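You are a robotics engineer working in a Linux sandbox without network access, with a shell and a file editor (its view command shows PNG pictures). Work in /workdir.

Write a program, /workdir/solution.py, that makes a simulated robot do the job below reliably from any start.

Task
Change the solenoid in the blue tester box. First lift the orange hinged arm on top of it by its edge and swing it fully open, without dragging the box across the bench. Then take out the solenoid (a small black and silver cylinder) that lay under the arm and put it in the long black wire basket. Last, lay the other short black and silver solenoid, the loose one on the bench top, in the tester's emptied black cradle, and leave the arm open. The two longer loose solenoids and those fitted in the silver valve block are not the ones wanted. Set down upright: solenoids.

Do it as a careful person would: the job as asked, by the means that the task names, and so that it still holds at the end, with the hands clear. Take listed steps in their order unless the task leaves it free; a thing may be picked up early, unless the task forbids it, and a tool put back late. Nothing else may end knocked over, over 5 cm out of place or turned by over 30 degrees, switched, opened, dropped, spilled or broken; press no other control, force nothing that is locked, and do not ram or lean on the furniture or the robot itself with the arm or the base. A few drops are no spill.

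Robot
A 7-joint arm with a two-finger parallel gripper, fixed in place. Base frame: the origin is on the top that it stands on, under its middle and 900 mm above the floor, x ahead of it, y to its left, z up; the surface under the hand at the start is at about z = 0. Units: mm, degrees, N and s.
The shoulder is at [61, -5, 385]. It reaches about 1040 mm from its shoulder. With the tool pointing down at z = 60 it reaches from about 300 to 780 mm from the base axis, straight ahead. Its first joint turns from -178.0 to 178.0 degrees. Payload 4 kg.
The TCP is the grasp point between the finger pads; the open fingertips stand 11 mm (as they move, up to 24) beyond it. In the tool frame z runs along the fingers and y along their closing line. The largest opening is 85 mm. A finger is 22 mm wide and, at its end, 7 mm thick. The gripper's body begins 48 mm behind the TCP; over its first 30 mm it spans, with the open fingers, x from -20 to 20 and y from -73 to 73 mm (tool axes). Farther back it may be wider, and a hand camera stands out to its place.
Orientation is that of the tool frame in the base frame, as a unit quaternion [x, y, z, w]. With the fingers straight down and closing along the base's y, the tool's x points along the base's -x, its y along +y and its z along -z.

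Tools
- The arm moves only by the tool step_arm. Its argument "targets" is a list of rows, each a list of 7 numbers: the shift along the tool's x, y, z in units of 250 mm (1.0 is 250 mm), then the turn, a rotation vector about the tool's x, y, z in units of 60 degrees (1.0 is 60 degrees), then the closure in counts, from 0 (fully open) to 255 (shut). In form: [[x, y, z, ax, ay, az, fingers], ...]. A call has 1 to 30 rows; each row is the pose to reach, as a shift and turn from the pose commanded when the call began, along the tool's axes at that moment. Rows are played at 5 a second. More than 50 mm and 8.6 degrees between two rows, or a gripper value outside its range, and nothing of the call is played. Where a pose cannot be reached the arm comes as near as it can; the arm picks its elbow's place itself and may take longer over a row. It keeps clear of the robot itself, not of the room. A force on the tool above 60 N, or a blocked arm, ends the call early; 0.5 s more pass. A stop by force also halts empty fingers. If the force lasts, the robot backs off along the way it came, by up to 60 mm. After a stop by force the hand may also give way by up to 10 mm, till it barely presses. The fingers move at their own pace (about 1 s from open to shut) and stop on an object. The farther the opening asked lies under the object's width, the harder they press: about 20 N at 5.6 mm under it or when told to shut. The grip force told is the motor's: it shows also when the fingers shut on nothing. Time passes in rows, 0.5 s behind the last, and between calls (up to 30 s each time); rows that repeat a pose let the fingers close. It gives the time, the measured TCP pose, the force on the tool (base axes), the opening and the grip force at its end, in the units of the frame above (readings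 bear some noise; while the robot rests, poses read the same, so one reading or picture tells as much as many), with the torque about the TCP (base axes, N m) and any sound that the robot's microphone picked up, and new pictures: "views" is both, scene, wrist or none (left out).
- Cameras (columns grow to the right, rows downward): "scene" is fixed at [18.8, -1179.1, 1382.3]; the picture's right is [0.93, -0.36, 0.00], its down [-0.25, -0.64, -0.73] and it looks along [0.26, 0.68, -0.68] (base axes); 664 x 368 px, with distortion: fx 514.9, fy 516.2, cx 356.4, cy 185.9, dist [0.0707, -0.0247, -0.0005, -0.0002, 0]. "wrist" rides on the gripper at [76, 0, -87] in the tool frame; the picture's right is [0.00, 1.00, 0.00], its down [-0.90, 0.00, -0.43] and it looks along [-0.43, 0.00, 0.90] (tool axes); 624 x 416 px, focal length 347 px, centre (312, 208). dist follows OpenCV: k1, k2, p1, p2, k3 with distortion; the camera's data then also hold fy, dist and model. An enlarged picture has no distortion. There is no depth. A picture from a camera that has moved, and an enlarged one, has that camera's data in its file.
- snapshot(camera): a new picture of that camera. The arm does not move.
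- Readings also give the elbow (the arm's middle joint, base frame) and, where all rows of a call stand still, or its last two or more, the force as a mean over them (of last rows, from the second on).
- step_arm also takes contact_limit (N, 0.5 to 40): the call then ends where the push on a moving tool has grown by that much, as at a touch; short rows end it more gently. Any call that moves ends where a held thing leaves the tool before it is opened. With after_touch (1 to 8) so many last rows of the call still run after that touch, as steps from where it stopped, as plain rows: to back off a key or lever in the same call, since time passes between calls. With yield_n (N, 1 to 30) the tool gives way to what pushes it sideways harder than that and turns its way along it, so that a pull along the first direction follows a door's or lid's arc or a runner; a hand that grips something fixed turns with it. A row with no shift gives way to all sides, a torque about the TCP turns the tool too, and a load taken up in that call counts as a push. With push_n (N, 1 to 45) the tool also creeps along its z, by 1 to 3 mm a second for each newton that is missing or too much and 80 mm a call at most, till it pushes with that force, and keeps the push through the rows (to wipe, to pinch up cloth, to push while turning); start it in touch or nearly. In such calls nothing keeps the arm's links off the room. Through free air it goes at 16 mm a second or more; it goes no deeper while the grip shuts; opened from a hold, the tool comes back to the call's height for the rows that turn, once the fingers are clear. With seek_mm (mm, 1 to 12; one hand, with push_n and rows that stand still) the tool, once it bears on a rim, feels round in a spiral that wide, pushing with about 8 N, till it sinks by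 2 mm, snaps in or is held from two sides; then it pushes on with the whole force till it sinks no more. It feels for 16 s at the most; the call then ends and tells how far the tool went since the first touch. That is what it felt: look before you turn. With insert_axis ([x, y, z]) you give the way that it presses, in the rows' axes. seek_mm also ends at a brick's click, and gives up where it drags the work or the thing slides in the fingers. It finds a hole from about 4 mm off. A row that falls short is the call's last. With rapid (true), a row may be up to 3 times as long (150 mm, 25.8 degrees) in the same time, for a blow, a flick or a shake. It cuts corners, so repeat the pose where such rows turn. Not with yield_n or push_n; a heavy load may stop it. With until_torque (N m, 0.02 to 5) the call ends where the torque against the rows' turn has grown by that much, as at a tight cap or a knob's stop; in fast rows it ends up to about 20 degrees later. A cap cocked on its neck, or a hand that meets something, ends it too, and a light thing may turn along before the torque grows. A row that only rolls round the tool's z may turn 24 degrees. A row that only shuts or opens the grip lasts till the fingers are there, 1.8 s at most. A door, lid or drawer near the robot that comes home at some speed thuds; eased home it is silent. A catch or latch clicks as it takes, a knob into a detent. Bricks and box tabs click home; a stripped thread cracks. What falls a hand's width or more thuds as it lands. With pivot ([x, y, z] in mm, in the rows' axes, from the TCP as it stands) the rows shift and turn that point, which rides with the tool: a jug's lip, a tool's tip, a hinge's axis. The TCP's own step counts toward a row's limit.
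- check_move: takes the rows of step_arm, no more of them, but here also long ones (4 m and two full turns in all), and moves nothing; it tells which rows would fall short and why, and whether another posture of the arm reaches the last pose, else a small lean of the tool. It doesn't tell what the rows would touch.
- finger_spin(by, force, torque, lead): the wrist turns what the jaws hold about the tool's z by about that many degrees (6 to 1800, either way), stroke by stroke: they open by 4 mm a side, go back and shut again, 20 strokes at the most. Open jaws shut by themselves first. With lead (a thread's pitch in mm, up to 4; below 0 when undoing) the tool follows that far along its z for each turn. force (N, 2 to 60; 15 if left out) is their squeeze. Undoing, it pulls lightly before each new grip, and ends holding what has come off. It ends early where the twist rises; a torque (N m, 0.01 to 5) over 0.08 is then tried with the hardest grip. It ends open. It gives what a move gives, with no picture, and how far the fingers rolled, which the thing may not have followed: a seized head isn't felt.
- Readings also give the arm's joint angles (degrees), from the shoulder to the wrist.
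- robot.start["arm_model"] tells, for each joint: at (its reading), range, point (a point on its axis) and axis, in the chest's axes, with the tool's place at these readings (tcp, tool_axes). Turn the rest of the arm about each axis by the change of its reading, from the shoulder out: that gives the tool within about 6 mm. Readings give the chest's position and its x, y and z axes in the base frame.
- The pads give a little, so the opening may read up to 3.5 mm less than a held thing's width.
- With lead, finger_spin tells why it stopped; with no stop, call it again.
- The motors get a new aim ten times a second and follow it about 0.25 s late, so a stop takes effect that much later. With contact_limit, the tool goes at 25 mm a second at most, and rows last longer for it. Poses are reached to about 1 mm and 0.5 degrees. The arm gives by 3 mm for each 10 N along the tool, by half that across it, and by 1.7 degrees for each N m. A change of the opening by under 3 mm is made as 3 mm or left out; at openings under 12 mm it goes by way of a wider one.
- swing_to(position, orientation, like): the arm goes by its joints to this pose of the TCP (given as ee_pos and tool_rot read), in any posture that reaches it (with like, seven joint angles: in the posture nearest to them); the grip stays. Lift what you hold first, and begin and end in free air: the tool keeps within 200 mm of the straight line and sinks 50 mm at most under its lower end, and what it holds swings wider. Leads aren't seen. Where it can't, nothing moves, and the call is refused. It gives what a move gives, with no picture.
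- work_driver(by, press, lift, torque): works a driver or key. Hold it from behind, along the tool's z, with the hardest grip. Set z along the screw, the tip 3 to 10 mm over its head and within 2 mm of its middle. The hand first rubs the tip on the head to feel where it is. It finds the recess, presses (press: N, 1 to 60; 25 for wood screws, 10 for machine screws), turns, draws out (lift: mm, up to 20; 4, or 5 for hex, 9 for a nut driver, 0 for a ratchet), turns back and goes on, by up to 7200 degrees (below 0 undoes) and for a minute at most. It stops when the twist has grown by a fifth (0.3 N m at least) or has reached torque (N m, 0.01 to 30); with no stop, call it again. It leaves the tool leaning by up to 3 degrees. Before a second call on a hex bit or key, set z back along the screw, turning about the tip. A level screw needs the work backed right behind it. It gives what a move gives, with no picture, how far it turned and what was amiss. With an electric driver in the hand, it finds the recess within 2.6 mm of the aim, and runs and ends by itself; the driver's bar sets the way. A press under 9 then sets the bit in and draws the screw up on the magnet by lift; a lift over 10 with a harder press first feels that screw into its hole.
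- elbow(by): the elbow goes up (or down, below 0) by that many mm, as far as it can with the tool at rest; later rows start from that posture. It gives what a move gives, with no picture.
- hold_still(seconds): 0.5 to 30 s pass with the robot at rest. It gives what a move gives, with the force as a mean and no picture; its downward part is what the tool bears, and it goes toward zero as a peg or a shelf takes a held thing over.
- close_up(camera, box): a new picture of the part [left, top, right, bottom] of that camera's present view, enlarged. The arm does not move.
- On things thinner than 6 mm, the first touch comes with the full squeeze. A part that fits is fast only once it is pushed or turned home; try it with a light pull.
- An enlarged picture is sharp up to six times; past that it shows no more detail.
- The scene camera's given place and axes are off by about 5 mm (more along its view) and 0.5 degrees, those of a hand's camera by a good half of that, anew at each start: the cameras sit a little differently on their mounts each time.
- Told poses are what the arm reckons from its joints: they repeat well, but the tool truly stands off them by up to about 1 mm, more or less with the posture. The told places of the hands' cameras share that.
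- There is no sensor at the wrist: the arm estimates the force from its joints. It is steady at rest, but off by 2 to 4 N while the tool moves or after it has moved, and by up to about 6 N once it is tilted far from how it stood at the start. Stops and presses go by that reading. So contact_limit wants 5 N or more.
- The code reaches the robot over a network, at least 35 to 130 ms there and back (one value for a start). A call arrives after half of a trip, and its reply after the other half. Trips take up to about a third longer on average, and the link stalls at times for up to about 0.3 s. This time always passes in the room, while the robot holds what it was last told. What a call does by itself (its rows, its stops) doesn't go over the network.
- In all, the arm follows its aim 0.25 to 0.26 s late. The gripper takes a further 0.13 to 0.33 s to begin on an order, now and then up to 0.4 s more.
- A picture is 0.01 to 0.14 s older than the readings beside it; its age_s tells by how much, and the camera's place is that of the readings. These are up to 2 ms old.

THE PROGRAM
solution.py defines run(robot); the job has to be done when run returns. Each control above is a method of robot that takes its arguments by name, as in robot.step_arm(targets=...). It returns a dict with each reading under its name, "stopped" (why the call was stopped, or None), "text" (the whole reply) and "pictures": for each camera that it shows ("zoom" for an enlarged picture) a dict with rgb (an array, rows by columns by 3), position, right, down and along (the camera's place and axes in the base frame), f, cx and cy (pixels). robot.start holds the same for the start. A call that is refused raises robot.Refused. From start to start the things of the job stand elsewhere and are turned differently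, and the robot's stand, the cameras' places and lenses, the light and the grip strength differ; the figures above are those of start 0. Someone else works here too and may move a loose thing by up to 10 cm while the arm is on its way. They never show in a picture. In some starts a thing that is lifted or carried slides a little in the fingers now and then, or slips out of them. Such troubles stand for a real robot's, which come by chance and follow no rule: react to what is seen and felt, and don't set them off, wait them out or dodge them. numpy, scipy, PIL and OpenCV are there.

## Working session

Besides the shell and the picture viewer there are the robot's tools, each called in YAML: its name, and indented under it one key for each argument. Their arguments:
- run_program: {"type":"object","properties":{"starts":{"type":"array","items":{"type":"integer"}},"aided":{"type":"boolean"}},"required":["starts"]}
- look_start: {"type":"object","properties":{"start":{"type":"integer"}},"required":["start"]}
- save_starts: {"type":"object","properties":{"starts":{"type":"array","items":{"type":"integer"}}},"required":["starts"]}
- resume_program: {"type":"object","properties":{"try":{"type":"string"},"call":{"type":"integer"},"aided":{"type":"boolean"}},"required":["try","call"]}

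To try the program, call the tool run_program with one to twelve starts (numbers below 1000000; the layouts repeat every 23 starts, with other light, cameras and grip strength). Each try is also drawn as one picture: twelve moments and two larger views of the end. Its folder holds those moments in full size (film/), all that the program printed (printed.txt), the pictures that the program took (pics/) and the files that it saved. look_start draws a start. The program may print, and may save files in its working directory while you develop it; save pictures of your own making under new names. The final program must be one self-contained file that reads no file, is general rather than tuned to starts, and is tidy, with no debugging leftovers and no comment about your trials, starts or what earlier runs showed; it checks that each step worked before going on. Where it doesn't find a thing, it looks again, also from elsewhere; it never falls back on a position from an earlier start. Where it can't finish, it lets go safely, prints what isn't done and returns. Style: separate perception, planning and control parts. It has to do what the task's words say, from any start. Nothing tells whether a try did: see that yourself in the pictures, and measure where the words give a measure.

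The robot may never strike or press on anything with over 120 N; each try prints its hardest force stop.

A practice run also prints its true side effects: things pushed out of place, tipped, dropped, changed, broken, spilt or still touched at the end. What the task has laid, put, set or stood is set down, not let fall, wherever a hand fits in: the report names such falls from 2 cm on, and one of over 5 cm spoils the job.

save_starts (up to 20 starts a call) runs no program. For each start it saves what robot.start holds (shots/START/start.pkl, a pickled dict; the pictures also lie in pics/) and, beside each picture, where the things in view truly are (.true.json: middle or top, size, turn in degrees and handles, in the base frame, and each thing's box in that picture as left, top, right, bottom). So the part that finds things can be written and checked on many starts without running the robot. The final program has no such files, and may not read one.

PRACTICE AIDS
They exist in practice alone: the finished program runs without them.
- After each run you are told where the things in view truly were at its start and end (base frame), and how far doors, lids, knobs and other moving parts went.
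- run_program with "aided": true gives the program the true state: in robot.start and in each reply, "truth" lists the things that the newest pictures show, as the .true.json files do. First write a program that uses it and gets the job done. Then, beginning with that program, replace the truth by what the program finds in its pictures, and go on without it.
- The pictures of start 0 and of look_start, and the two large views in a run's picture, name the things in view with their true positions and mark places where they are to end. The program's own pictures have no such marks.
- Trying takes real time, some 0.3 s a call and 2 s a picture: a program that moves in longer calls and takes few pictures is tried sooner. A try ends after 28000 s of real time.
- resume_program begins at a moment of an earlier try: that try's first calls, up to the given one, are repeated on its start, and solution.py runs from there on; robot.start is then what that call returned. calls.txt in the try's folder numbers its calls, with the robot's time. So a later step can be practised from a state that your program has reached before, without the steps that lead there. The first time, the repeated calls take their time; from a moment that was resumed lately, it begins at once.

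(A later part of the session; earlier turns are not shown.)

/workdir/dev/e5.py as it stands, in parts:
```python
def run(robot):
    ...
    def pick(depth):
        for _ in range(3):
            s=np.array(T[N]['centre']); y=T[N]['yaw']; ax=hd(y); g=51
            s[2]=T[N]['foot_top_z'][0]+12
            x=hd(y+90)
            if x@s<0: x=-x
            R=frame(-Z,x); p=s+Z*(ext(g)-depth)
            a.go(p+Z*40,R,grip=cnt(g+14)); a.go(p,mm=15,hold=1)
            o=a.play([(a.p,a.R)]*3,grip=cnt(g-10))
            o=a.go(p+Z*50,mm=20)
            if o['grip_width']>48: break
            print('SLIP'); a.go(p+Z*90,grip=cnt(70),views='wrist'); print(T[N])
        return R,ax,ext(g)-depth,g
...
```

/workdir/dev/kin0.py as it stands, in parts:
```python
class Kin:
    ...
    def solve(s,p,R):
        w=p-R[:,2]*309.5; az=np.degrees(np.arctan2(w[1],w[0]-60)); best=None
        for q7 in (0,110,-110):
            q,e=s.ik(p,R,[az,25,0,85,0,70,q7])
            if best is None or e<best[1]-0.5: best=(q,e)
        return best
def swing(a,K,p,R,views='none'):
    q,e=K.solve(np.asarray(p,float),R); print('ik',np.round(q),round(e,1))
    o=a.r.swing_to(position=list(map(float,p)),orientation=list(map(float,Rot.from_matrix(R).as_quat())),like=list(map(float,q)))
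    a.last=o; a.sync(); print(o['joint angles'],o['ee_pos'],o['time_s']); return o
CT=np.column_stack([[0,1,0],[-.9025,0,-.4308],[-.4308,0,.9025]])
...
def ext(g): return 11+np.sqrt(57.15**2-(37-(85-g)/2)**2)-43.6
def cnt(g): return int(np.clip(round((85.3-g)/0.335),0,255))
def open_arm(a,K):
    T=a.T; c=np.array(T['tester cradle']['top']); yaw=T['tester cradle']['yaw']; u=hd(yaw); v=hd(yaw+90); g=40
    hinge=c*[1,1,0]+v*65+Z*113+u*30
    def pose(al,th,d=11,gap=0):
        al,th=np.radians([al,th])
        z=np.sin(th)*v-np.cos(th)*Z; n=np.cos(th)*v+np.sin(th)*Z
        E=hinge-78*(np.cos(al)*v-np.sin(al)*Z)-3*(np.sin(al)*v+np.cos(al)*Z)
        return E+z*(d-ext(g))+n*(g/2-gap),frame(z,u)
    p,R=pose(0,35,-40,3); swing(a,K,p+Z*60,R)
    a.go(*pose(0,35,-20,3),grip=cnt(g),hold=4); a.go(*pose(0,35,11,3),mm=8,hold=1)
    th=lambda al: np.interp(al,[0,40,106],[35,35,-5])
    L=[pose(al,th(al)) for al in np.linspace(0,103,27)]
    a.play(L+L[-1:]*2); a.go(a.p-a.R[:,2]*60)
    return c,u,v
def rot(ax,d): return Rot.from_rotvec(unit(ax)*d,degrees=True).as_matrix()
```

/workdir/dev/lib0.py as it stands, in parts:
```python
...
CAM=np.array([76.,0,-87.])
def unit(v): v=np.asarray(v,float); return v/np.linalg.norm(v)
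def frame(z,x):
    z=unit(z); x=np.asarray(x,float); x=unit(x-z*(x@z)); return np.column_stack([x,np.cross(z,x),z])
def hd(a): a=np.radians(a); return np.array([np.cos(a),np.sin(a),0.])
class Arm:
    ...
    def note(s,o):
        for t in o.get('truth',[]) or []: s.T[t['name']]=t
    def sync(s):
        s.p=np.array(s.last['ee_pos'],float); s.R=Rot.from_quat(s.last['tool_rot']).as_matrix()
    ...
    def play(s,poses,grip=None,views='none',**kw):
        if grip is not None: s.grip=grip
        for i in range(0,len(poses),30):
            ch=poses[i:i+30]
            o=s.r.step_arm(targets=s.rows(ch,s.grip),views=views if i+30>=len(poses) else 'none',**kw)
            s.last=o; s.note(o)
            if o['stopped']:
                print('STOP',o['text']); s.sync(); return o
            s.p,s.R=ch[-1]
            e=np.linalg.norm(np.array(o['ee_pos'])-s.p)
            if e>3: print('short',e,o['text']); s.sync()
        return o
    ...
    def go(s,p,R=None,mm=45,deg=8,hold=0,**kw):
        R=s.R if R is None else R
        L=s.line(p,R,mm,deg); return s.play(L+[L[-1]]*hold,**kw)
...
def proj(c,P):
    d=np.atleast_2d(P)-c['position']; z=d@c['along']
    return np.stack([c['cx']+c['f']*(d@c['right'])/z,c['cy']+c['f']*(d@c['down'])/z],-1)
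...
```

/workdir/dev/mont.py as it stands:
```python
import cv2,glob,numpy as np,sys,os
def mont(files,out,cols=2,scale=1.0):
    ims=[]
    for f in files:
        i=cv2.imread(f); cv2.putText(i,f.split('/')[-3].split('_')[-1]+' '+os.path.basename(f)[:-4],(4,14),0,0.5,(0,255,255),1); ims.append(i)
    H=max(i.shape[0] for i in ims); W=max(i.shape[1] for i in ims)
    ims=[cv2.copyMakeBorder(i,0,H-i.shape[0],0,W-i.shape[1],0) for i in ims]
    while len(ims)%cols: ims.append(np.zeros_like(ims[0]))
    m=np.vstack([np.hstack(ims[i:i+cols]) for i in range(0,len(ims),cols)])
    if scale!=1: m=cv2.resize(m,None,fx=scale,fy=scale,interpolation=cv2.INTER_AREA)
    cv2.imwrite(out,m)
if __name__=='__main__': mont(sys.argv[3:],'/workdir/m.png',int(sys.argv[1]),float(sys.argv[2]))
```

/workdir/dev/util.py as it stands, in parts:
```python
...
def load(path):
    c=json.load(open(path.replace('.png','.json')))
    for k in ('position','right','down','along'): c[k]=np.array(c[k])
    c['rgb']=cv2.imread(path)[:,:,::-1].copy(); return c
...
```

```bash
cd /workdir; for d in $(ls -d runs/* | tail -4); do echo $d; grep -E "^(PUT|SLIP|STOP|short)" $d/printed.txt | cut -c1-200; done
```

```text
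runs/007_start1
short 4.559231461900895 time_s: 23.7
short 10.882353091214714 time_s: 25.7
short 8.455767262643828 time_s: 27.9
STOP time_s: 29.0
SLIP
short 13.480687596913057 time_s: 33.5
STOP time_s: 36.3
SLIP
short 12.36672020137589 time_s: 40.2
STOP time_s: 42.9
SLIP
short 218.3885070236069 time_s: 47.0
short 287.10218822412975 time_s: 47.7
short 243.91812150801752 time_s: 50.3
PUT 51 roll 0 pitch 0 h 1 -> [ 83. 427.  94.] -46.0 0
short 25.57829012926099 time_s: 54.2
short 4.460941604639081 time_s: 55.5
short 17.202446662223448 time_s: 56.6
SLIP
short 12.894128778859782 time_s: 57.6
short 25.473440321397106 time_s: 61.0
short 3.699999999999984 time_s: 62.2
STOP time_s: 62.9
SLIP
short 3.364945292559119 time_s: 63.9
short 25.4742254407819 time_s: 67.3
STOP time_s: 68.9
STOP time_s: 69.8
SLIP
short 237.59944057156028 time_s: 73.7
short 225.75150054872284 time_s: 76.2
PUT 51 roll 0 pitch 0 h 20 -> [ 83. 427.  94.] -46.0 0
short 17.386474721472148 time_s: 80.0
short 6.314269553954751 time_s: 81.1
short 12.031281166703211 time_s: 82.6
SLIP
short 3.496689463409098 time_s: 85.3
short 25.801830442710664 time_s: 87.2
STOP time_s: 89.2
SLIP
short 4.852693145046984 time_s: 90.1
short 24.975434754242556 time_s: 93.5
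STOP time_s: 96.0
short 3.0835669410046576 time_s: 97.4
SLIP
short 234.3093100666903 time_s: 101.8
short 224.53298198705684 time_s: 104.4
PUT 51 roll 0 pitch 0 h 30 -> [ 79. 428.  94.] -46.0 0
short 25.068807416634264 time_s: 108.0
STOP time_s: 109.7
STOP time_s: 110.6
SLIP
short 25.074192016738984 time_s: 115.0
short 4.481071300481624 time_s: 116.2
STOP time_s: 118.0
SLIP
short 24.964822073538333 time_s: 121.8
STOP time_s: 123.3
STOP time_s: 124.2
SLIP
short 232.71348399695358 time_s: 128.2
short 225.24551049909962 time_s: 130.6
PUT 51 roll 0 pitch 0 h 40 -> [ 79. 428.  94.] -46.0 0
short 25.702756468237418 time_s: 134.9
short 3.976179070414217 time_s: 136.8
STOP time_s: 137.6
SLIP
short 4.047785127116273 time_s: 139.3
short 25.086950896677283 time_s: 142.7
short 3.472751070837082 time_s: 143.9
STOP time_s: 145.3
SLIP
short 25.167794289948564 time_s: 148.9
short 4.080441152620646 time_s: 150.1
short 17.57243154837399 time_s: 151.2
SLIP
short 12.122093125324666 time_s: 152.7
short 235.62403388972677 time_s: 155.7
short 223.91880224760044 time_s: 158.3
PUT 51 roll 3 pitch 0 h 20 -> [ 79. 428.  94.] -46.0 0
short 24.93871642716514 time_s: 162.7
STOP time_s: 164.2
STOP time_s: 165.1
SLIP
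short 25.38687451575931 time_s: 170.5
short 4.235563716909478 time_s: 171.7
short 17.263006894448367 time_s: 172.8
SLIP
short 12.664283841716495 time_s: 173.8
short 26.1283896668165 time_s: 177.1
STOP time_s: 179.4
STOP time_s: 180.2
SLIP
short 235.1735587015224 time_s: 184.6
short 225.24448938875284 time_s: 187.0
PUT 51 roll 3 pitch 0 h 30 -> [ 79. 428.  94.] -46.0 0
short 25.65012526161715 time_s: 190.6
STOP time_s: 191.9
STOP time_s: 192.6
SLIP
short 25.27529690330141 time_s: 197.1
short 3.351119216023215 time_s: 198.3
STOP time_s: 199.0
SLIP
short 4.194132066465088 time_s: 200.5
short 25.91962998044653 time_s: 203.4
STOP time_s: 204.6
STOP time_s: 205.4
SLIP
short 235.8581054910972 time_s: 209.9
short 228.15347904426093 time_s: 212.3
PUT 51 roll 3 pitch 0 h 40 -> [ 79. 429.  94.] -46.0 0
short 25.221377230856515 time_s: 216.5
STOP time_s: 217.7
STOP time_s: 218.5
SLIP
short 25.573598220364886 time_s: 222.7
STOP time_s: 224.3
STOP time_s: 225.2
SLIP
short 25.470888516260672 time_s: 230.5
STOP time_s: 233.0
short 4.7470158012931725 time_s: 234.3
SLIP
short 238.68049011278407 time_s: 238.6
short 226.41773340443106 time_s: 241.1
PUT 51 roll 6 pitch 0 h 20 -> [ 79. 429.  94.] -46.0 0
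short 25.506340342724776 time_s: 245.4
STOP time_s: 246.8
STOP time_s: 247.5
SLIP
short 25.593728253942416 time_s: 253.3
STOP time_s: 254.9
STOP time_s: 255.8
SLIP
short 25.376630936334113 time_s: 259.5
STOP time_s: 261.1
STOP time_s: 261.9
SLIP
short 237.6234898729721 time_s: 265.9
short 226.55864582928632 time_s: 268.4
PUT 51 roll 6 pitch 0 h 30 -> [ 78. 429.  94.] -46.0 0
short 25.57516228563663 time_s: 272.0
short 3.832753579347349 time_s: 273.2
STOP time_s: 273.8
SLIP
short 3.869918868489629 time_s: 274.9
short 25.58122213532125 time_s: 278.3
short 3.7376463182061466 time_s: 279.5
STOP time_s: 280.9
SLIP
short 25.688162450154362 time_s: 285.0
STOP time_s: 286.7
STOP time_s: 287.6
SLIP
short 236.19020886465486 time_s: 291.4
short 227.1803028433583 time_s: 293.9
PUT 51 roll 6 pitch 0 h 40 -> [ 78. 429.  94.] -46.0 0
runs/007_start2
short 6.699648448043801 time_s: 24.3
short 11.33201448491787 time_s: 26.2
short 7.7935871073594765 time_s: 29.6
STOP time_s: 30.8
SLIP
short 25.81519812425213 time_s: 34.7
STOP time_s: 36.7
STOP time_s: 37.6
SLIP
short 25.520700652759906 time_s: 41.8
STOP time_s: 43.5
STOP time_s: 44.4
SLIP
PUT 51 roll 0 pitch 0 h 1 -> [ 82. 425.  94.] -51.0 0
short 26.12896374870238 time_s: 59.3
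STOP time_s: 61.2
STOP time_s: 62.1
SLIP
short 25.902455835755468 time_s: 65.8
STOP time_s: 67.7
short 4.560480200820984 time_s: 69.0
SLIP
short 25.934286539699958 time_s: 73.8
STOP time_s: 75.5
STOP time_s: 76.4
SLIP
PUT 51 roll 0 pitch 25 h 15 -> [ 83. 426.  94.] -51.0 0
short 13.183137617472276 time_s: 90.8
STOP time_s: 93.0
STOP time_s: 95.2
PUT 51 roll 0 pitch 25 h 22 -> [ 86. 344.  94.] -51.0 0
short 24.90073920400125 time_s: 107.0
short 17.30024979325157 time_s: 109.7
SLIP
short 7.16662989512528 time_s: 111.9
short 25.941033486028704 time_s: 115.3
STOP time_s: 117.0
short 5.850287739172772 time_s: 118.3
SLIP
short 25.55241988164291 time_s: 122.2
STOP time_s: 124.3
STOP time_s: 125.2
SLIP
PUT 51 roll 0 pitch 25 h 30 -> [ 85. 345.  94.] -52.0 0
short 25.599002440264155 time_s: 138.7
STOP time_s: 140.2
STOP time_s: 140.8
SLIP
short 25.994614489392468 time_s: 144.7
STOP time_s: 146.5
short 3.2638714469040733 time_s: 147.9
SLIP
short 25.72336855984302 time_s: 152.6
STOP time_s: 154.0
STOP time_s: 154.7
SLIP
PUT 51 roll 0 pitch 25 h 40 -> [ 85. 345.  94.] -52.0 0
short 25.61091419564421 time_s: 167.8
STOP time_s: 169.1
short 5.183229363159159 time_s: 170.4
SLIP
short 25.659480235122658 time_s: 174.7
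STOP time_s: 176.2
short 5.080219558246085 time_s: 177.0
SLIP
short 25.592946800566953 time_s: 181.2
STOP time_s: 182.8
STOP time_s: 183.6
SLIP
PUT 51 roll 3 pitch 25 h 15 -> [ 85. 346.  94.] -52.0 0
short 25.5911344376872 time_s: 198.7
STOP time_s: 200.4
STOP time_s: 201.3
SLIP
short 25.970367391550948 time_s: 205.8
STOP time_s: 207.1
short 5.344445949043232 time_s: 208.0
SLIP
short 25.66771688455209 time_s: 212.7
STOP time_s: 214.1
short 4.901900729307561 time_s: 215.4
SLIP
PUT 51 roll 3 pitch 25 h 22 -> [ 85. 346.  94.] -52.0 0
short 25.7764321463307 time_s: 231.1
STOP time_s: 232.4
STOP time_s: 233.2
SLIP
short 26.291410666579754 time_s: 237.8
STOP time_s: 239.2
STOP time_s: 239.8
SLIP
short 25.699838327614444 time_s: 244.0
STOP time_s: 245.3
STOP time_s: 246.1
SLIP
PUT 51 roll 3 pitch 25 h 30 -> [ 85. 346.  94.] -52.0 0
short 26.10287306891969 time_s: 261.9
STOP time_s: 263.3
short 5.032416470564579 time_s: 264.9
SLIP
short 25.609884064707906 time_s: 269.3
STOP time_s: 271.0
STOP time_s: 271.6
SLIP
short 25.912105632759037 time_s: 275.7
STOP time_s: 277.1
short 6.498224614969685 time_s: 277.9
SLIP
PUT 51 roll 6 pitch 25 h 15 -> [ 85. 346.  94.] -52.0 0
short 25.478630919851987 time_s: 293.1
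STOP time_s: 294.4
short 4.773965206298716 time_s: 295.7
SLIP
short 25.640766874971778 time_s: 300.2
STOP time_s: 302.1
STOP time_s: 302.8
SLIP
short 25.82933321234582 time_s: 306.5
STOP time_s: 308.4
short 5.228472353048996 time_s: 309.7
SLIP
PUT 51 roll 6 pitch 25 h 22 -> [ 85. 347.  94.] -52.0 0
short 25.412071888748258 time_s: 324.5
STOP time_s: 325.8
short 5.4721256397972935 time_s: 327.1
SLIP
short 25.616380031859496 time_s: 331.6
STOP time_s: 332.9
STOP time_s: 333.6
SLIP
short 25.41521980386771 time_s: 338.1
STOP time_s: 339.7
short 4.211976233426626 time_s: 341.0
SLIP
PUT 51 roll 6 pitch 25 h 30 -> [ 84. 347.  94.] -52.0 0
runs/007_start3
short 3.6969782307541137 time_s: 24.1
short 12.14273503867427 time_s: 25.6
STOP time_s: 27.9
SLIP
short 10.937300959852402 time_s: 31.9
short 8.795213510087923 time_s: 33.5
short 5.5045435778091445 time_s: 39.5
short 15.323236171743197 time_s: 40.8
SLIP
short 15.70700463490884 time_s: 44.7
STOP time_s: 47.0
short 193.71017009955878 time_s: 50.8
short 256.8034087262928 time_s: 51.7
short 217.39581412713537 time_s: 54.3
PUT 51 roll 0 pitch 0 h 1 -> [120. 439.  94.] -49.0 0
short 4.762711620152987 time_s: 56.8
STOP time_s: 60.7
SLIP
short 14.529515651067003 time_s: 66.6
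STOP time_s: 69.5
SLIP
short 14.941481906761558 time_s: 73.7
STOP time_s: 76.6
SLIP
short 175.21483386307128 time_s: 82.5
short 159.87948586357163 time_s: 85.1
PUT 51 roll 0 pitch -15 h 15 -> [131. 463.  94.] -65.0 0
short 3.6560130998041314 time_s: 87.3
short 6.430820248197206 time_s: 89.4
short 9.32416216075205 time_s: 95.4
STOP time_s: 96.7
SLIP
short 15.723298242799217 time_s: 100.8
STOP time_s: 103.0
STOP time_s: 105.7
short 124.14362649769821 time_s: 112.8
PUT 51 roll 0 pitch -15 h 22 -> [ 87. 255.  95.] -33.0 1
short 150.330683631602 time_s: 114.2
short 3.762557269134376 time_s: 117.0
short 3.366006535941372 time_s: 118.8
short 4.831553925746656 time_s: 120.0
SLIP
short 12.845814793307799 time_s: 122.7
short 13.737563310098118 time_s: 124.3
STOP time_s: 126.4
short 320.0880648177133 time_s: 127.2
short 305.16208807779515 time_s: 130.9
PUT 51 roll 0 pitch -15 h 30 -> [103. 290.  94.] -38.0 0
short 8.415607607555096 time_s: 132.2
short 13.4971238903828 time_s: 134.1
STOP time_s: 136.3
short 317.6014424999003 time_s: 137.2
short 301.58489683669507 time_s: 140.6
PUT 51 roll 0 pitch -15 h 40 -> [103. 290.  94.] -38.0 0
short 11.508798868880247 time_s: 141.9
short 13.78816194522768 time_s: 143.3
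STOP time_s: 145.6
short 327.37549834602396 time_s: 146.5
short 304.4590941325287 time_s: 150.1
PUT 51 roll 3 pitch -15 h 15 -> [103. 290.  94.] -38.0 0
short 8.749741691163225 time_s: 150.9
short 15.805916132633627 time_s: 153.0
STOP time_s: 155.2
short 320.7955834504193 time_s: 156.7
short 299.3245897015479 time_s: 160.0
PUT 51 roll 3 pitch -15 h 22 -> [103. 290.  94.] -38.0 0
short 15.34180008128227 time_s: 161.3
short 13.400834052861859 time_s: 163.2
STOP time_s: 166.0
SLIP
short 40.776084578156606 time_s: 168.2
short 39.837312060884265 time_s: 169.6
SLIP
short 37.98765165045881 time_s: 174.6
short 52.00633284474585 time_s: 175.8
SLIP
short 330.3071207976455 time_s: 180.6
short 308.05627732607564 time_s: 183.2
PUT 51 roll 3 pitch -15 h 30 -> [103. 290.  94.] -38.0 0
short 42.576386273466255 time_s: 184.5
short 13.175614788487142 time_s: 186.6
short 37.25692662128279 time_s: 188.6
short 321.2470126415614 time_s: 189.4
short 5.11957029446807 time_s: 192.2
short 309.7016144614038 time_s: 193.0
PUT 51 roll 6 pitch -15 h 15 -> [103. 290.  94.] -38.0 0
short 23.203136841934437 time_s: 194.3
short 16.37517431033766 time_s: 195.8
STOP time_s: 198.0
short 310.93588269587957 time_s: 199.3
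short 293.3137739691063 time_s: 202.3
PUT 51 roll 6 pitch -15 h 22 -> [104. 283.  94.] -37.0 0
short 15.287457538510868 time_s: 203.6
short 13.88736613204844 time_s: 205.5
STOP time_s: 207.8
short 316.41318030735624 time_s: 208.6
short 296.23092343642986 time_s: 212.2
PUT 51 roll 6 pitch -15 h 30 -> [104. 284.  94.] -37.0 0
runs/007_start4
short 3.4474459980975602 time_s: 24.2
short 11.57142893134485 time_s: 25.7
STOP time_s: 27.5
SLIP
short 4.931474586281402 time_s: 31.4
short 24.091117361920976 time_s: 33.5
short 8.733842224359185 time_s: 35.5
short 19.937710596154375 time_s: 36.6
STOP time_s: 38.3
PUT 51 roll 0 pitch 0 h 1 -> [179. 384.  94.] -38.0 0
short 8.466716561180958 time_s: 50.7
short 4.057904819384886 time_s: 52.7
short 7.66941979552562 time_s: 58.7
STOP time_s: 60.6
SLIP
short 4.608300314209086 time_s: 63.2
short 24.759008875943998 time_s: 65.2
short 8.469946871143847 time_s: 67.1
short 20.761250918168106 time_s: 68.1
STOP time_s: 70.1
short 11.031319050775375 time_s: 78.2
PUT 51 roll 9 pitch 0 h 1 -> [182. 303.  94.] -40.0 0
short 9.23040693401653 time_s: 80.5
short 5.824395394715867 time_s: 82.5
STOP time_s: 84.3
short 3.100526123014022 time_s: 85.5
SLIP
short 10.58384248904129 time_s: 88.0
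short 8.919286275093329 time_s: 89.6
short 4.364630568559005 time_s: 93.8
STOP time_s: 95.0
SLIP
short 15.025333463818834 time_s: 99.2
STOP time_s: 101.4
short 4.128637994836008 time_s: 108.6
short 3.9331920878594344 time_s: 110.0
PUT 51 roll 12 pitch 0 h 1 -> [176. 284.  94.] -48.0 0
short 14.78400571748404 time_s: 114.2
STOP time_s: 117.2
SLIP
short 14.480758036523563 time_s: 120.7
STOP time_s: 122.9
short 7.73797775160608 time_s: 127.4
short 4.02492235949963 time_s: 130.3
short 10.30921917508789 time_s: 131.9
PUT 51 roll 15 pitch 0 h 1 -> [170. 241.  94.] -49.0 0
short 14.48624508963104 time_s: 135.9
STOP time_s: 138.9
SLIP
short 3.1709185061353287 time_s: 142.0
short 14.898864854635564 time_s: 143.5
STOP time_s: 145.7
short 13.244249854722456 time_s: 150.4
short 13.446560898608967 time_s: 154.6
PUT 51 roll 18 pitch 0 h 1 -> [165. 218.  94.] -47.0 0
short 16.3852350693045 time_s: 158.7
STOP time_s: 161.5
SLIP
short 14.416679426933035 time_s: 165.5
STOP time_s: 168.9
SLIP
short 3.468957719123843 time_s: 170.1
short 17.093620504494766 time_s: 172.6
short 3.849675310984042 time_s: 173.8
STOP time_s: 175.4
SLIP
short 5.873841208835946 time_s: 180.7
STOP time_s: 183.9
PUT 51 roll 22 pitch 0 h 1 -> [164. 219.  94.] -45.0 0
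short 14.46707205887545 time_s: 187.8
STOP time_s: 190.8
SLIP
short 14.23991283123646 time_s: 195.9
STOP time_s: 198.8
SLIP
short 3.707990819137774 time_s: 200.4
short 14.998333060745377 time_s: 203.3
STOP time_s: 205.6
STOP time_s: 207.3
short 7.084490101623397 time_s: 213.3
PUT 51 roll 27 pitch 0 h 1 -> [151. 207.  94.] -37.0 0
short 13.391964457227168 time_s: 217.1
STOP time_s: 219.3
short 16.251307002984547 time_s: 223.2
short 15.34405422305331 time_s: 227.7
PUT 51 roll 33 pitch 0 h 1 -> [151. 208.  94.] -37.0 0
```

```bash
cd /workdir; ls runs/007_start1/film; sed -n 1,9p runs/007_start1/calls.txt; grep -A3 -m1 "^short" runs/007_start1/printed.txt; python3 dev/mont.py 3 0.6 $(ls runs/007_start1/film/*.png | head -3)
```

```text
00_0s.png
01_26s.png
02_43s.png
03_67s.png
04_85s.png
05_104s.png
06_123s.png
07_145s.png
08_174s.png
09_217s.png
10_255s.png
11_294s.png
1 9.4 s swing_to
2 11.7 s step_arm
3 13.3 s step_arm
4 19.7 s step_arm
5 20.7 s step_arm
6 23.7 s step_arm
7 25.7 s step_arm
8 27.9 s step_arm
9 29.0 s step_arm
short 4.559231461900895 time_s: 23.7
ee_pos: [513.2, 47.3, 148.9]
tool_rot: [0.925, 0.381, 0.004, 0.005]
force: [-6.4, -4.2, 8.2]
```

View /workdir/m.png

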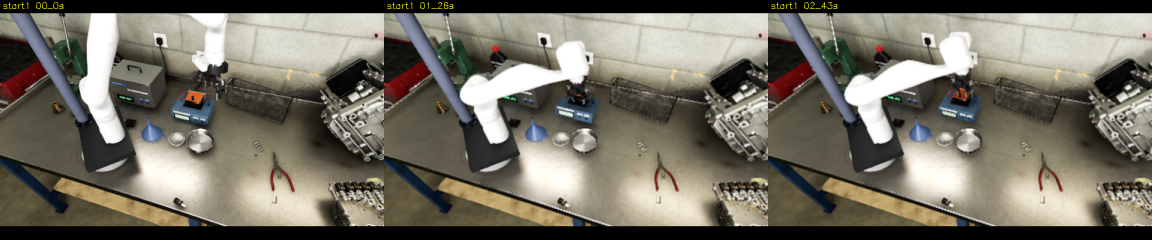

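```bash
cd /workdir; for s in 1 2 3 4; do head -2 runs/007_start$s/printed.txt;  grep -m3 "^joint angles" runs/007_start$s/printed.txt; done
```

```text
ik [-33.  28. -17. 124. -64.  26.  32.] 0.1
[-33.0, 28.2, -17.2, 124.1, -63.5, 26.0, 31.1] [505.7, 10.6, 231.5] 9.4
joint angles: [-32.9, 66.1, -73.6, 102.9, -110.2, -70.0, 161.7]
joint angles: [-32.1, 68.2, -70.1, 105.3, -105.1, -66.2, 159.0]
joint angles: [-32.7, 68.0, -70.0, 104.8, -105.1, -66.2, 159.6]
ik [-33.  28. -17. 124. -64.  26.  32.] 0.1
[-32.1, 28.0, -16.4, 124.4, -64.6, 25.9, 32.2] [505.9, 11.5, 230.9] 10.2
joint angles: [5.0, 39.1, -0.4, 104.1, -0.3, 36.6, 39.1]
joint angles: [6.6, 42.5, 1.3, 106.8, -1.3, 29.2, 40.2]
joint angles: [5.0, 43.8, -0.2, 105.4, -1.6, 30.0, 41.9]
ik [-26.  30. -18. 120. -62.  22.  24.] 0.1
[-27.6, 30.6, -19.9, 119.9, -61.4, 21.7, 23.1] [540.7, 45.3, 231.1] 8.9
joint angles: [-26.2, 67.4, -72.0, 94.6, -111.8, -71.5, 163.8]
joint angles: [-25.7, 69.3, -68.9, 97.0, -107.3, -67.9, 161.3]
joint angles: [-26.5, 71.0, -69.9, 96.5, -106.9, -68.1, 161.8]
ik [-28.  34. -16. 112. -53.  27.  17.] 0.1
[-27.7, 33.6, -15.9, 111.8, -52.4, 27.1, 16.3] [576.6, 11.2, 230.7] 9.4
joint angles: [5.5, 45.7, 0.8, 88.7, -0.9, 45.2, 41.0]
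joint angles: [5.4, 48.1, 0.9, 92.1, -0.8, 38.3, 40.6]
joint angles: [4.6, 48.6, 0.6, 91.6, -0.9, 38.2, 41.1]
```

```bash
cd /workdir/dev; python3 - <<'E'
s=open('lib0.py').read()
s=s.replace("print('STOP',o['text']); s.sync(); return o","print('STOP',o['stopped'][:70]); s.sync()\n                if 'left the tool' not in o['stopped'] and 'contact_limit' not in kw: raise SystemExit\n                return o")
s=s.replace("if e>3: print('short',e,o['text']); s.sync()","if e>4: print('short',e,o['force'],o['joint angles']); raise SystemExit")
open('lib0.py','w').write(s)
s=open('kin0.py').read()
s=s.replace("return E+z*(d-ext(g))+n*(g/2-gap),frame(z,u)","R=rot(n,22*np.sign(np.cross(z,-u)@n))@frame(z,u)\n        return E+z*d-R[:,2]*ext(g)+n*(g/2-gap),R")
s=s.replace("[35,35,-5])\n    L=[pose(al,th(al)) for al in np.linspace(0,103,27)]","[30,30,-5])\n    L=[pose(al,th(al)) for al in np.linspace(0,103,27)]").replace("pose(0,35,","pose(0,30,")
s=s.replace("a.play(L+L[-1:]*2); a.go(a.p-a.R[:,2]*60)","print(a.last['joint angles']); a.play(L+L[-1:]*2); print(a.last['joint angles']); a.go(a.p+Z*70); a.go(c+Z*180-v*20,frame(-Z,u))")
open('kin0.py','w').write(s)
s=open('e5.py').read()
s=s.replace("a.go(p+Z*40,R,grip=cnt(g+14))","a.go([*p[:2],a.p[2]],R,grip=cnt(g+14)); a.go(p+Z*30)")
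open('e5.py','w').write(s)
E
cat lib0.py kin0.py e5.py > ../solution.py
```

```text
(no output)
```

run_program:
  starts: [4,1,2,3]
  aided: true

```text
start 4: the program ran to its end; ended at 76 s after 40 calls; force stops 0; side effects: none; picture: runs/008_start4/film.png
truly, at the start (base frame, mm): probe arm middle [597.0, 74.0, 115.0], turned to 0.1 degrees (shut -9.0, open 106.0); spare solenoid middle [586.0, 51.0, 94.0], turned -45.0 degrees; mesh basket top [916.0, -106.0, 5.0], turned -30.0 degrees; lock-up solenoid middle [294.0, -270.0, 16.0], turned -81.0 degrees; tester cradle top [580.0, 57.0, 79.0], turned -45.0 degrees; solenoid tester middle [580.0, 57.0, 60.0], turned -45.0 degrees; tester on key middle [551.0, -29.0, 35.0], slid to -0.0 (shut 0.0, open 2.0); test key middle [579.0, -57.0, 35.0], slid to -0.0 (shut 0.0, open 2.0); steel parts dish middle [509.0, -170.0, 21.0], turned -45.0 degrees
truly, at the end (base frame, mm): probe arm middle [635.0, 112.0, 152.0], turned to 106.0 degrees (shut -9.0, open 106.0); spare solenoid middle [422.0, -367.0, 11.0], turned -45.0 degrees; mesh basket top [916.0, -106.0, 5.0], turned -30.0 degrees; lock-up solenoid middle [294.0, -270.0, 16.0], turned -81.0 degrees; tester cradle top [580.0, 57.0, 79.0], turned -45.0 degrees; solenoid tester middle [580.0, 57.0, 60.0], turned -45.0 degrees; steel parts dish middle [509.0, -170.0, 21.0], turned -45.0 degrees; servo cover middle [410.0, -85.0, 6.0], turned -45.0 degrees; spacer sleeve middle [730.0, -364.0, 4.0], turned -45.0 degrees; test key middle [579.0, -57.0, 35.0], slid to -0.0 (shut 0.0, open 2.0); ring pliers middle [758.0, -483.0, 6.0], turned -45.0 degrees; tester on key middle [551.0, -29.0, 35.0], slid to -0.0 (shut 0.0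, open 2.0); valve body bolt middle [770.0, -334.0, 4.0], turned -156.0 degrees; valve body bolt middle [772.0, -346.0, 4.0], turned 176.0 degrees; valve body bolt middle [773.0, -314.0, 4.0], turned 178.0 degrees; valve body bolt middle [779.0, -300.0, 4.0], turned 175.0 degrees
truly, parts that move: probe arm turns from -9 (shut) to 106 (open) degrees: 0.1 at the start, 0.1 to 106 on the way, 106 at the end; tester on key slides from 0 (shut) to 2 (open) mm: -0 at the start, -0 to -0 on the way, -0 at the end; test key slides from 0 (shut) to 2 (open) mm: -0 at the start, -0 to -0 on the way, -0 at the end; bath heat key slides from 0 (shut) to 2 (open) mm: -0 at the start, -0 to -0 on the way, -0 at the end; bath start key slides from 0 (shut) to 2 (open) mm: -0 at the start, -0 to -0 on the way, -0 at the end
ik [-22.  45.  -6.  85. -36.  63.  -1.] 0.0
[-22.4, 45.0, -5.9, 85.6, -35.7, 63.0, -0.8] [586.8, 9.4, 231.3] 8.6
[-21.2, 56.7, -7.6, 84.4, -38.3, 53.6, 4.8]
[3.8, 72.0, 8.2, 23.4, -21.6, 102.8, -46.8]
PUT 51 roll 0 pitch 0 h 1 -> [ 0.  1. 16.] -45.0 0
PUT 51 roll 9 pitch 0 h 1 -> [ 2.  2. 16.] -45.0 0
PUT 51 roll 12 pitch 0 h 1 -> [ 2.  2. 16.] -45.0 0
PUT 51 roll 15 pitch 0 h 1 -> [-18. -17.  11.] -45.0 108

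start 1: the program ran to its end; ended at 112 s after 72 calls; force stops 0; side effects: none; picture: runs/008_start1/film.png
truly, at the start (base frame, mm): probe arm middle [526.0, 74.0, 115.0], turned to 0.1 degrees (shut -9.0, open 106.0); spare solenoid middle [515.0, 51.0, 94.0], turned -45.0 degrees; mesh basket top [868.0, -75.0, 5.0], turned -57.0 degrees; lock-up solenoid middle [219.0, -417.0, 16.0], turned -57.0 degrees; tester cradle top [509.0, 57.0, 79.0], turned -45.0 degrees; solenoid tester middle [509.0, 57.0, 60.0], turned -45.0 degrees; steel parts dish middle [438.0, -170.0, 21.0], turned -45.0 degrees; test key middle [509.0, -57.0, 35.0], slid to -0.0 (shut 0.0, open 2.0); tester on key middle [480.0, -29.0, 35.0], slid to -0.0 (shut 0.0, open 2.0); servo cover middle [339.0, -85.0, 6.0], turned -45.0 degrees; spacer sleeve middle [659.0, -364.0, 4.0], turned -45.0 degrees; valve body bolt middle [708.0, -300.0, 4.0], turned 175.0 degrees; valve body bolt middle [703.0, -314.0, 4.0], turned 178.0 degrees; valve body bolt middle [700.0, -334.0, 4.0], turned -156.0 degrees; valve body bolt middle [701.0, -346.0, 4.0], turned 176.0 degrees
truly, at the end (base frame, mm): spare solenoid middle [457.0, -329.0, 11.0], turned -51.0 degrees; lock-up solenoid middle [219.0, -417.0, 16.0], turned -57.0 degrees; tester cradle top [509.0, 57.0, 79.0], turned -45.0 degrees; solenoid tester middle [509.0, 57.0, 60.0], turned -45.0 degrees; steel parts dish middle [438.0, -170.0, 21.0], turned -45.0 degrees; ring pliers middle [688.0, -483.0, 6.0], turned -45.0 degrees; servo cover middle [339.0, -85.0, 6.0], turned -45.0 degrees; hex key middle [593.0, -587.0, 2.0], turned -130.0 degrees; pliers handle middle [712.0, -526.0, 6.0], turned to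 -0.0 degrees (shut 0.0, open 24.0); funnel middle [240.0, 14.0, 63.0], turned -45.0 degrees
truly, parts that move: probe arm turns from -9 (shut) to 106 (open) degrees: 0.1 at the start, 0.1 to 106 on the way, 106 at the end; test key slides from 0 (shut) to 2 (open) mm: -0 at the start, -0 to -0 on the way, -0 at the end; tester on key slides from 0 (shut) to 2 (open) mm: -0 at the start, -0 to -0 on the way, -0 at the end; pliers handle turns from 0 (shut) to 24 (open) degrees: -0 at the start, -0 to -0 on the way, -0 at the end
ik [-26.  39.  -7. 100. -37.  58.   7.] 0.0
[-26.2, 38.7, -6.6, 99.8, -37.3, 58.3, 6.0] [515.8, 9.0, 231.5] 8.2
[-25.2, 51.6, -9.3, 99.7, -41.6, 46.1, 14.0]
[6.3, 57.0, 8.4, 57.3, -20.2, 84.5, -40.9]
PUT 51 roll 0 pitch 0 h 1 -> [ 2. -1. 16.] -45.0 0
PUT 51 roll 0 pitch 0 h 20 -> [ 7. -7. 16.] -43.0 0
PUT 51 roll 0 pitch 0 h 30 -> [-1.  1. 16.] -43.0 0
PUT 51 roll 0 pitch 0 h 40 -> [ 2. -2. 16.] -43.0 0
PUT 51 roll 3 pitch 0 h 20 -> [-2.  2. 16.] -44.0 0
PUT 51 roll 3 pitch 0 h 30 -> [-5. -6. 15.] -50.0 30
PUT 51 roll 3 pitch 0 h 40 -> [-7. 29. 15.] -58.0 30
PUT 51 roll 6 pitch 0 h 20 -> [17. 21. 11.] -51.0 108

start 2: the program ran to its end; ended at 63 s after 32 calls; force stops 0; side effects: none; picture: runs/008_start2/film.png
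truly, at the start (base frame, mm): probe arm middle [526.0, 74.0, 115.0], turned to 0.1 degrees (shut -9.0, open 106.0); spare solenoid middle [515.0, 51.0, 94.0], turned -45.0 degrees; mesh basket top [920.0, -75.0, 5.0], turned -38.0 degrees; lock-up solenoid middle [302.0, -225.0, 16.0], turned 80.0 degrees; tester cradle top [509.0, 57.0, 79.0], turned -45.0 degrees; solenoid tester middle [509.0, 57.0, 60.0], turned -45.0 degrees; test key middle [509.0, -57.0, 35.0], slid to -0.0 (shut 0.0, open 2.0); tester on key middle [480.0, -29.0, 35.0], slid to -0.0 (shut 0.0, open 2.0); solenoid tester plug middle [688.0, 292.0, 200.0], turned -45.0 degrees; steel parts dish middle [438.0, -170.0, 21.0], turned -45.0 degrees; solenoid tester cord middle [628.0, 229.0, 38.0]; servo cover middle [339.0, -85.0, 6.0], turned -45.0 degrees; funnel middle [240.0, 14.0, 63.0], turned -45.0 degrees
truly, at the end (base frame, mm): probe arm middle [564.0, 112.0, 152.0], turned to 106.0 degrees (shut -9.0, open 106.0); spare solenoid middle [422.0, -374.0, 11.0], turned -51.0 degrees; mesh basket top [920.0, -75.0, 5.0], turned -38.0 degrees; lock-up solenoid middle [302.0, -225.0, 16.0], turned 80.0 degrees; solenoid tester middle [509.0, 57.0, 60.0], turned -45.0 degrees; steel parts dish middle [438.0, -170.0, 21.0], turned -45.0 degrees; valve body bolt middle [700.0, -334.0, 4.0], turned -156.0 degrees; valve body bolt middle [701.0, -346.0, 4.0], turned 176.0 degrees; ring pliers middle [688.0, -483.0, 6.0], turned -45.0 degrees; valve body bolt middle [703.0, -314.0, 4.0], turned 178.0 degrees; valve body bolt middle [708.0, -300.0, 4.0], turned 175.0 degrees; servo cover middle [339.0, -85.0, 6.0], turned -45.0 degrees; pliers handle middle [712.0, -526.0, 6.0], turned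 to -0.0 degrees (shut 0.0, open 24.0); funnel middle [240.0, 14.0, 63.0], turned -45.0 degrees
truly, parts that move: probe arm turns from -9 (shut) to 106 (open) degrees: 0.1 at the start, 0.1 to 106 on the way, 106 at the end; test key slides from 0 (shut) to 2 (open) mm: -0 at the start, -0 to -0 on the way, -0 at the end; tester on key slides from 0 (shut) to 2 (open) mm: -0 at the start, -0 to -0 on the way, -0 at the end; bath heat key slides from 0 (shut) to 2 (open) mm: -0 at the start, -0 to -0 on the way, -0 at the end; bath start key slides from 0 (shut) to 2 (open) mm: -0 at the start, -0 to -0 on the way, -0 at the end; pliers handle turns from 0 (shut) to 24 (open) degrees: -0 at the start, -0 to -0 on the way, -0 at the end
ik [-26.  39.  -7. 100. -37.  58.   7.] 0.0
[-26.2, 38.5, -6.6, 100.0, -37.6, 58.1, 6.5] [516.3, 9.3, 232.1] 9.0
[-24.9, 51.6, -8.9, 99.5, -41.5, 46.6, 13.4]
[6.3, 57.4, 8.5, 56.7, -20.2, 85.2, -40.9]
PUT 51 roll 0 pitch 0 h 1 -> [ 1.  0. 16.] -45.0 0
PUT 51 roll 0 pitch 25 h 15 -> [ 4. -3. 16.] -44.0 0
PUT 51 roll 0 pitch 25 h 22 -> [-18. -24.  11.] -51.0 108

start 3: the program ran to its end; ended at 84 s after 48 calls; force stops 0; side effects: none; picture: runs/008_start3/film.png
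truly, at the start (base frame, mm): probe arm middle [562.0, 109.0, 115.0], turned to 0.1 degrees (shut -9.0, open 106.0); spare solenoid middle [550.0, 86.0, 94.0], turned -45.0 degrees; mesh basket top [952.0, -55.0, 5.0], turned 149.0 degrees; lock-up solenoid middle [218.0, -317.0, 16.0], turned -9.0 degrees; tester cradle top [544.0, 92.0, 79.0], turned -45.0 degrees; solenoid tester middle [544.0, 92.0, 60.0], turned -45.0 degrees; steel parts dish middle [474.0, -134.0, 21.0], turned -45.0 degrees
truly, at the end (base frame, mm): probe arm middle [600.0, 147.0, 152.0], turned to 106.0 degrees (shut -9.0, open 106.0); spare solenoid middle [440.0, -363.0, 14.0], turned -62.0 degrees; mesh basket top [952.0, -55.0, 5.0], turned 149.0 degrees; lock-up solenoid middle [218.0, -317.0, 16.0], turned -9.0 degrees; tester cradle top [544.0, 92.0, 79.0], turned -45.0 degrees; solenoid tester middle [544.0, 92.0, 60.0], turned -45.0 degrees; steel parts dish middle [474.0, -134.0, 21.0], turned -45.0 degrees; ring pliers middle [723.0, -448.0, 6.0], turned -45.0 degrees; hex key middle [629.0, -551.0, 2.0], turned -130.0 degrees; servo cover middle [375.0, -49.0, 6.0], turned -45.0 degrees; pliers handle middle [748.0, -491.0, 6.0], turned to -0.0 degrees (shut 0.0, open 24.0); funnel middle [276.0, 50.0, 63.0], turned -45.0 degrees
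truly, parts that move: probe arm turns from -9 (shut) to 106 (open) degrees: 0.1 at the start, 0.1 to 106 on the way, 106 at the end; tester on key slides from 0 (shut) to 2 (open) mm: -0 at the start, -0 to -0 on the way, -0 at the end; test key slides from 0 (shut) to 2 (open) mm: -0 at the start, -0 to -0 on the way, -0 at the end; pliers handle turns from 0 (shut) to 24 (open) degrees: -0 at the start, -0 to -0 on the way, -0 at the end
ik [-21.  41.  -6.  95. -39.  58.   2.] 0.0
[-20.8, 40.6, -6.8, 95.5, -38.4, 57.2, 1.4] [551.3, 44.5, 231.5] 7.8
[-19.7, 53.3, -9.0, 94.4, -42.0, 47.0, 8.0]
[8.2, 63.6, 8.6, 42.6, -21.7, 91.9, -46.0]
PUT 51 roll 0 pitch 0 h 1 -> [ 1.  2. 16.] -45.0 0
PUT 51 roll 0 pitch -15 h 15 -> [ 0.  0. 16.] -45.0 0
PUT 51 roll 0 pitch -15 h 22 -> [ 4. -1. 16.] -47.0 0
PUT 51 roll 0 pitch -15 h 30 -> [-6. -1. 15.] -58.0 30
PUT 51 roll 0 pitch -15 h 40 -> [  0. -13.  14.] -62.0 60
```

```bash
cd /workdir/dev; python3 - <<'E'
import pickle, numpy as np
from scipy.spatial.transform import Rotation as Rot
S=set()
for s in range(40):
    d=pickle.load(open(f'/workdir/shots/{s}/start.pkl','rb')); w=d['pictures']['wrist']; R=Rot.from_quat(d['tool_rot']).as_matrix()
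    S.add((tuple(np.round(R.T@(w['position']-d['ee_pos']))+0),tuple(np.round(R.T@w['along'],2)+0),w['f'],w['cx'],w['cy'],'dist' in w))
print(S)
E
cat > e6.py <<'E'
def wzoom(a,P,w):
    c=dict(position=a.p+a.R@CAM,right=a.R@CT[:,0],down=a.R@CT[:,1],along=a.R@CT[:,2],f=346.6,cx=312,cy=208)
    u,v=proj(c,P)[0]; h=w*2/3; u=np.clip(u,w,624-w); v=np.clip(v,h,416-h)
    return a.r.close_up(camera='wrist',box=[int(u-w),int(v-h),int(u+w),int(v+h)])
def run(robot):
    a=Arm(robot); T=a.T; K=Kin(robot.start); log=[]
    def rec(tag,o):
        a.note(o); log.append(dict(tag=tag,pics=o['pictures'],pos=a.last['ee_pos'],rot=a.last['tool_rot'],grip=a.last['grip_width'],T=dict(T)))
    c=np.array(T['tester cradle']['top']); yaw=T['tester cradle']['yaw']; u=hd(yaw); v=hd(yaw+90)
    P=c+v*26+Z*37; rad=np.degrees(np.arctan2(P[1],P[0]-60))
    q,e=K.solve(P-v*80+Z*230,frame(-Z,hd(rad-80)))
    o=robot.swing_to(position=list(map(float,P-v*80+Z*230)),orientation=list(map(float,Rot.from_matrix(frame(-Z,hd(rad-80))).as_quat())),like=list(map(float,q))); a.last=o; a.sync()
    for d,h,off in ((-80,110,40),(0,220,20),(80,110,40)):
        x=hd(rad+d); a.go(P+Z*h-x*off,frame(-Z,x),hold=1); rec('cal',wzoom(a,P,346.6*105/(h+87)))
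    a.go(P-v*100+Z*230,frame(-Z,hd(rad)))
    B=c*[1,1,0]+u*380+v*120; r=unit((B-[60,0,0])*[1,1,0])
    R=frame(-Z+r*np.tan(np.radians(35)),r)
    o=a.go(np.array([60,0,400])+r*700,R,hold=1,views='both'); rec('bask_over',o)
    if 'mesh basket' in T:
        t=T['mesh basket']; b=np.array(t.get('top',t.get('centre')))*[1,1,0]; x=hd(t['yaw']+90); r=unit((b-[60,0,0])*[1,1,0])
        if x@r<0: x=-x
        y=np.cross(Z,x); y=y if y@r>0 else -y
        R=frame(-Z+r*np.tan(np.radians(30)),x); p=b-y*70-x*40+Z*290
        w=p-R[:,2]*309.5-[60,0,385]; p=p-r*max(0,np.linalg.norm(w)-715)*1.05
        o=a.go(p,R,hold=1,views='wrist'); rec('bask',o)
        if 'centre' in T['mesh basket']: print(T['mesh basket'])
    s=np.array(T['lock-up solenoid']['centre']); r=unit((s-[60,0,0])*[1,1,0])
    a.go([500,-200,330],frame(-Z,hd(-30)))
    o=a.go(np.array([60,0,300])+hd(-48)*400,frame(-Z+hd(-48)*.3,hd(-48)),hold=1,views='both'); rec('sol_over',o)
    s=np.array(T['lock-up solenoid']['centre']); r=unit((s-[60,0,0])*[1,1,0])
    p=s+Z*130; p=p+r*max(0,290-np.linalg.norm((p-[60,0,0])[:2]))
    o=a.go(p,frame(-Z,r),hold=1,views='wrist'); rec('sol',o)
    s=np.array(T['lock-up solenoid']['centre']); rec('solz',wzoom(a,s,80))
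    pickle.dump(log,open('log.pkl','wb'))
E
python3 - <<'E'
s=open('/workdir/dev/kin0.py').read().replace("print('ik',np.round(q),round(e,1))","pass"); open('/workdir/dev/kin0.py','w').write(s)
E
cat lib0.py kin0.py e6.py > ../solution.py
```

```text
{((np.float64(76.0), np.float64(1.0), np.float64(-84.0)), (np.float64(-0.43), np.float64(0.0), np.float64(0.9)), 346.6, 312.0, 208.0, False), ((np.float64(76.0), np.float64(-1.0), np.float64(-87.0)), (np.float64(-0.43), np.float64(0.0), np.float64(0.9)), 346.6, 312.0, 208.0, False), ((np.float64(77.0), np.float64(0.0), np.float64(-87.0)), (np.float64(-0.43), np.float64(0.0), np.float64(0.9)), 346.6, 312.0, 208.0, False), ((np.float64(77.0), np.float64(1.0), np.float64(-87.0)), (np.float64(-0.43), np.float64(0.0), np.float64(0.9)), 346.6, 312.0, 208.0, False), ((np.float64(78.0), np.float64(0.0), np.float64(-86.0)), (np.float64(-0.43), np.float64(0.0), np.float64(0.9)), 346.6, 312.0, 208.0, False), ((np.float64(76.0), np.float64(0.0), np.float64(-87.0)), (np.float64(-0.43), np.float64(0.0), np.float64(0.9)), 346.6, 312.0, 208.0, False), ((np.float64(77.0), np.float64(1.0), np.float64(-86.0)), (np.float64(-0.43), np.float64(0.0), np.float64(0.9)), 346.6, 312.0, 208.0, False), ((np.float64(76.0), np.float64(-1.0), np.float64(-86.0)), (np.float64(-0.43), np.float64(0.0), np.float64(0.9)), 346.6, 312.0, 208.0, False), ((np.float64(77.0), np.float64(-1.0), np.float64(-86.0)), (np.float64(-0.43), np.float64(0.0), np.float64(0.9)), 346.6, 312.0, 208.0, False), ((np.float64(76.0), np.float64(1.0), np.float64(-86.0)), (np.float64(-0.43), np.float64(0.0), np.float64(0.9)), 346.6, 312.0, 208.0, False), ((np.float64(76.0), np.float64(0.0), np.float64(-86.0)), (np.float64(-0.43), np.float64(0.0), np.float64(0.9)), 346.6, 312.0, 208.0, False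), ((np.float64(77.0), np.float64(0.0), np.float64(-86.0)), (np.float64(-0.43), np.float64(0.0), np.float64(0.9)), 346.6, 312.0, 208.0, False), ((np.float64(77.0), np.float64(-1.0), np.float64(-87.0)), (np.float64(-0.43), np.float64(0.0), np.float64(0.9)), 346.6, 312.0, 208.0, False)}
```

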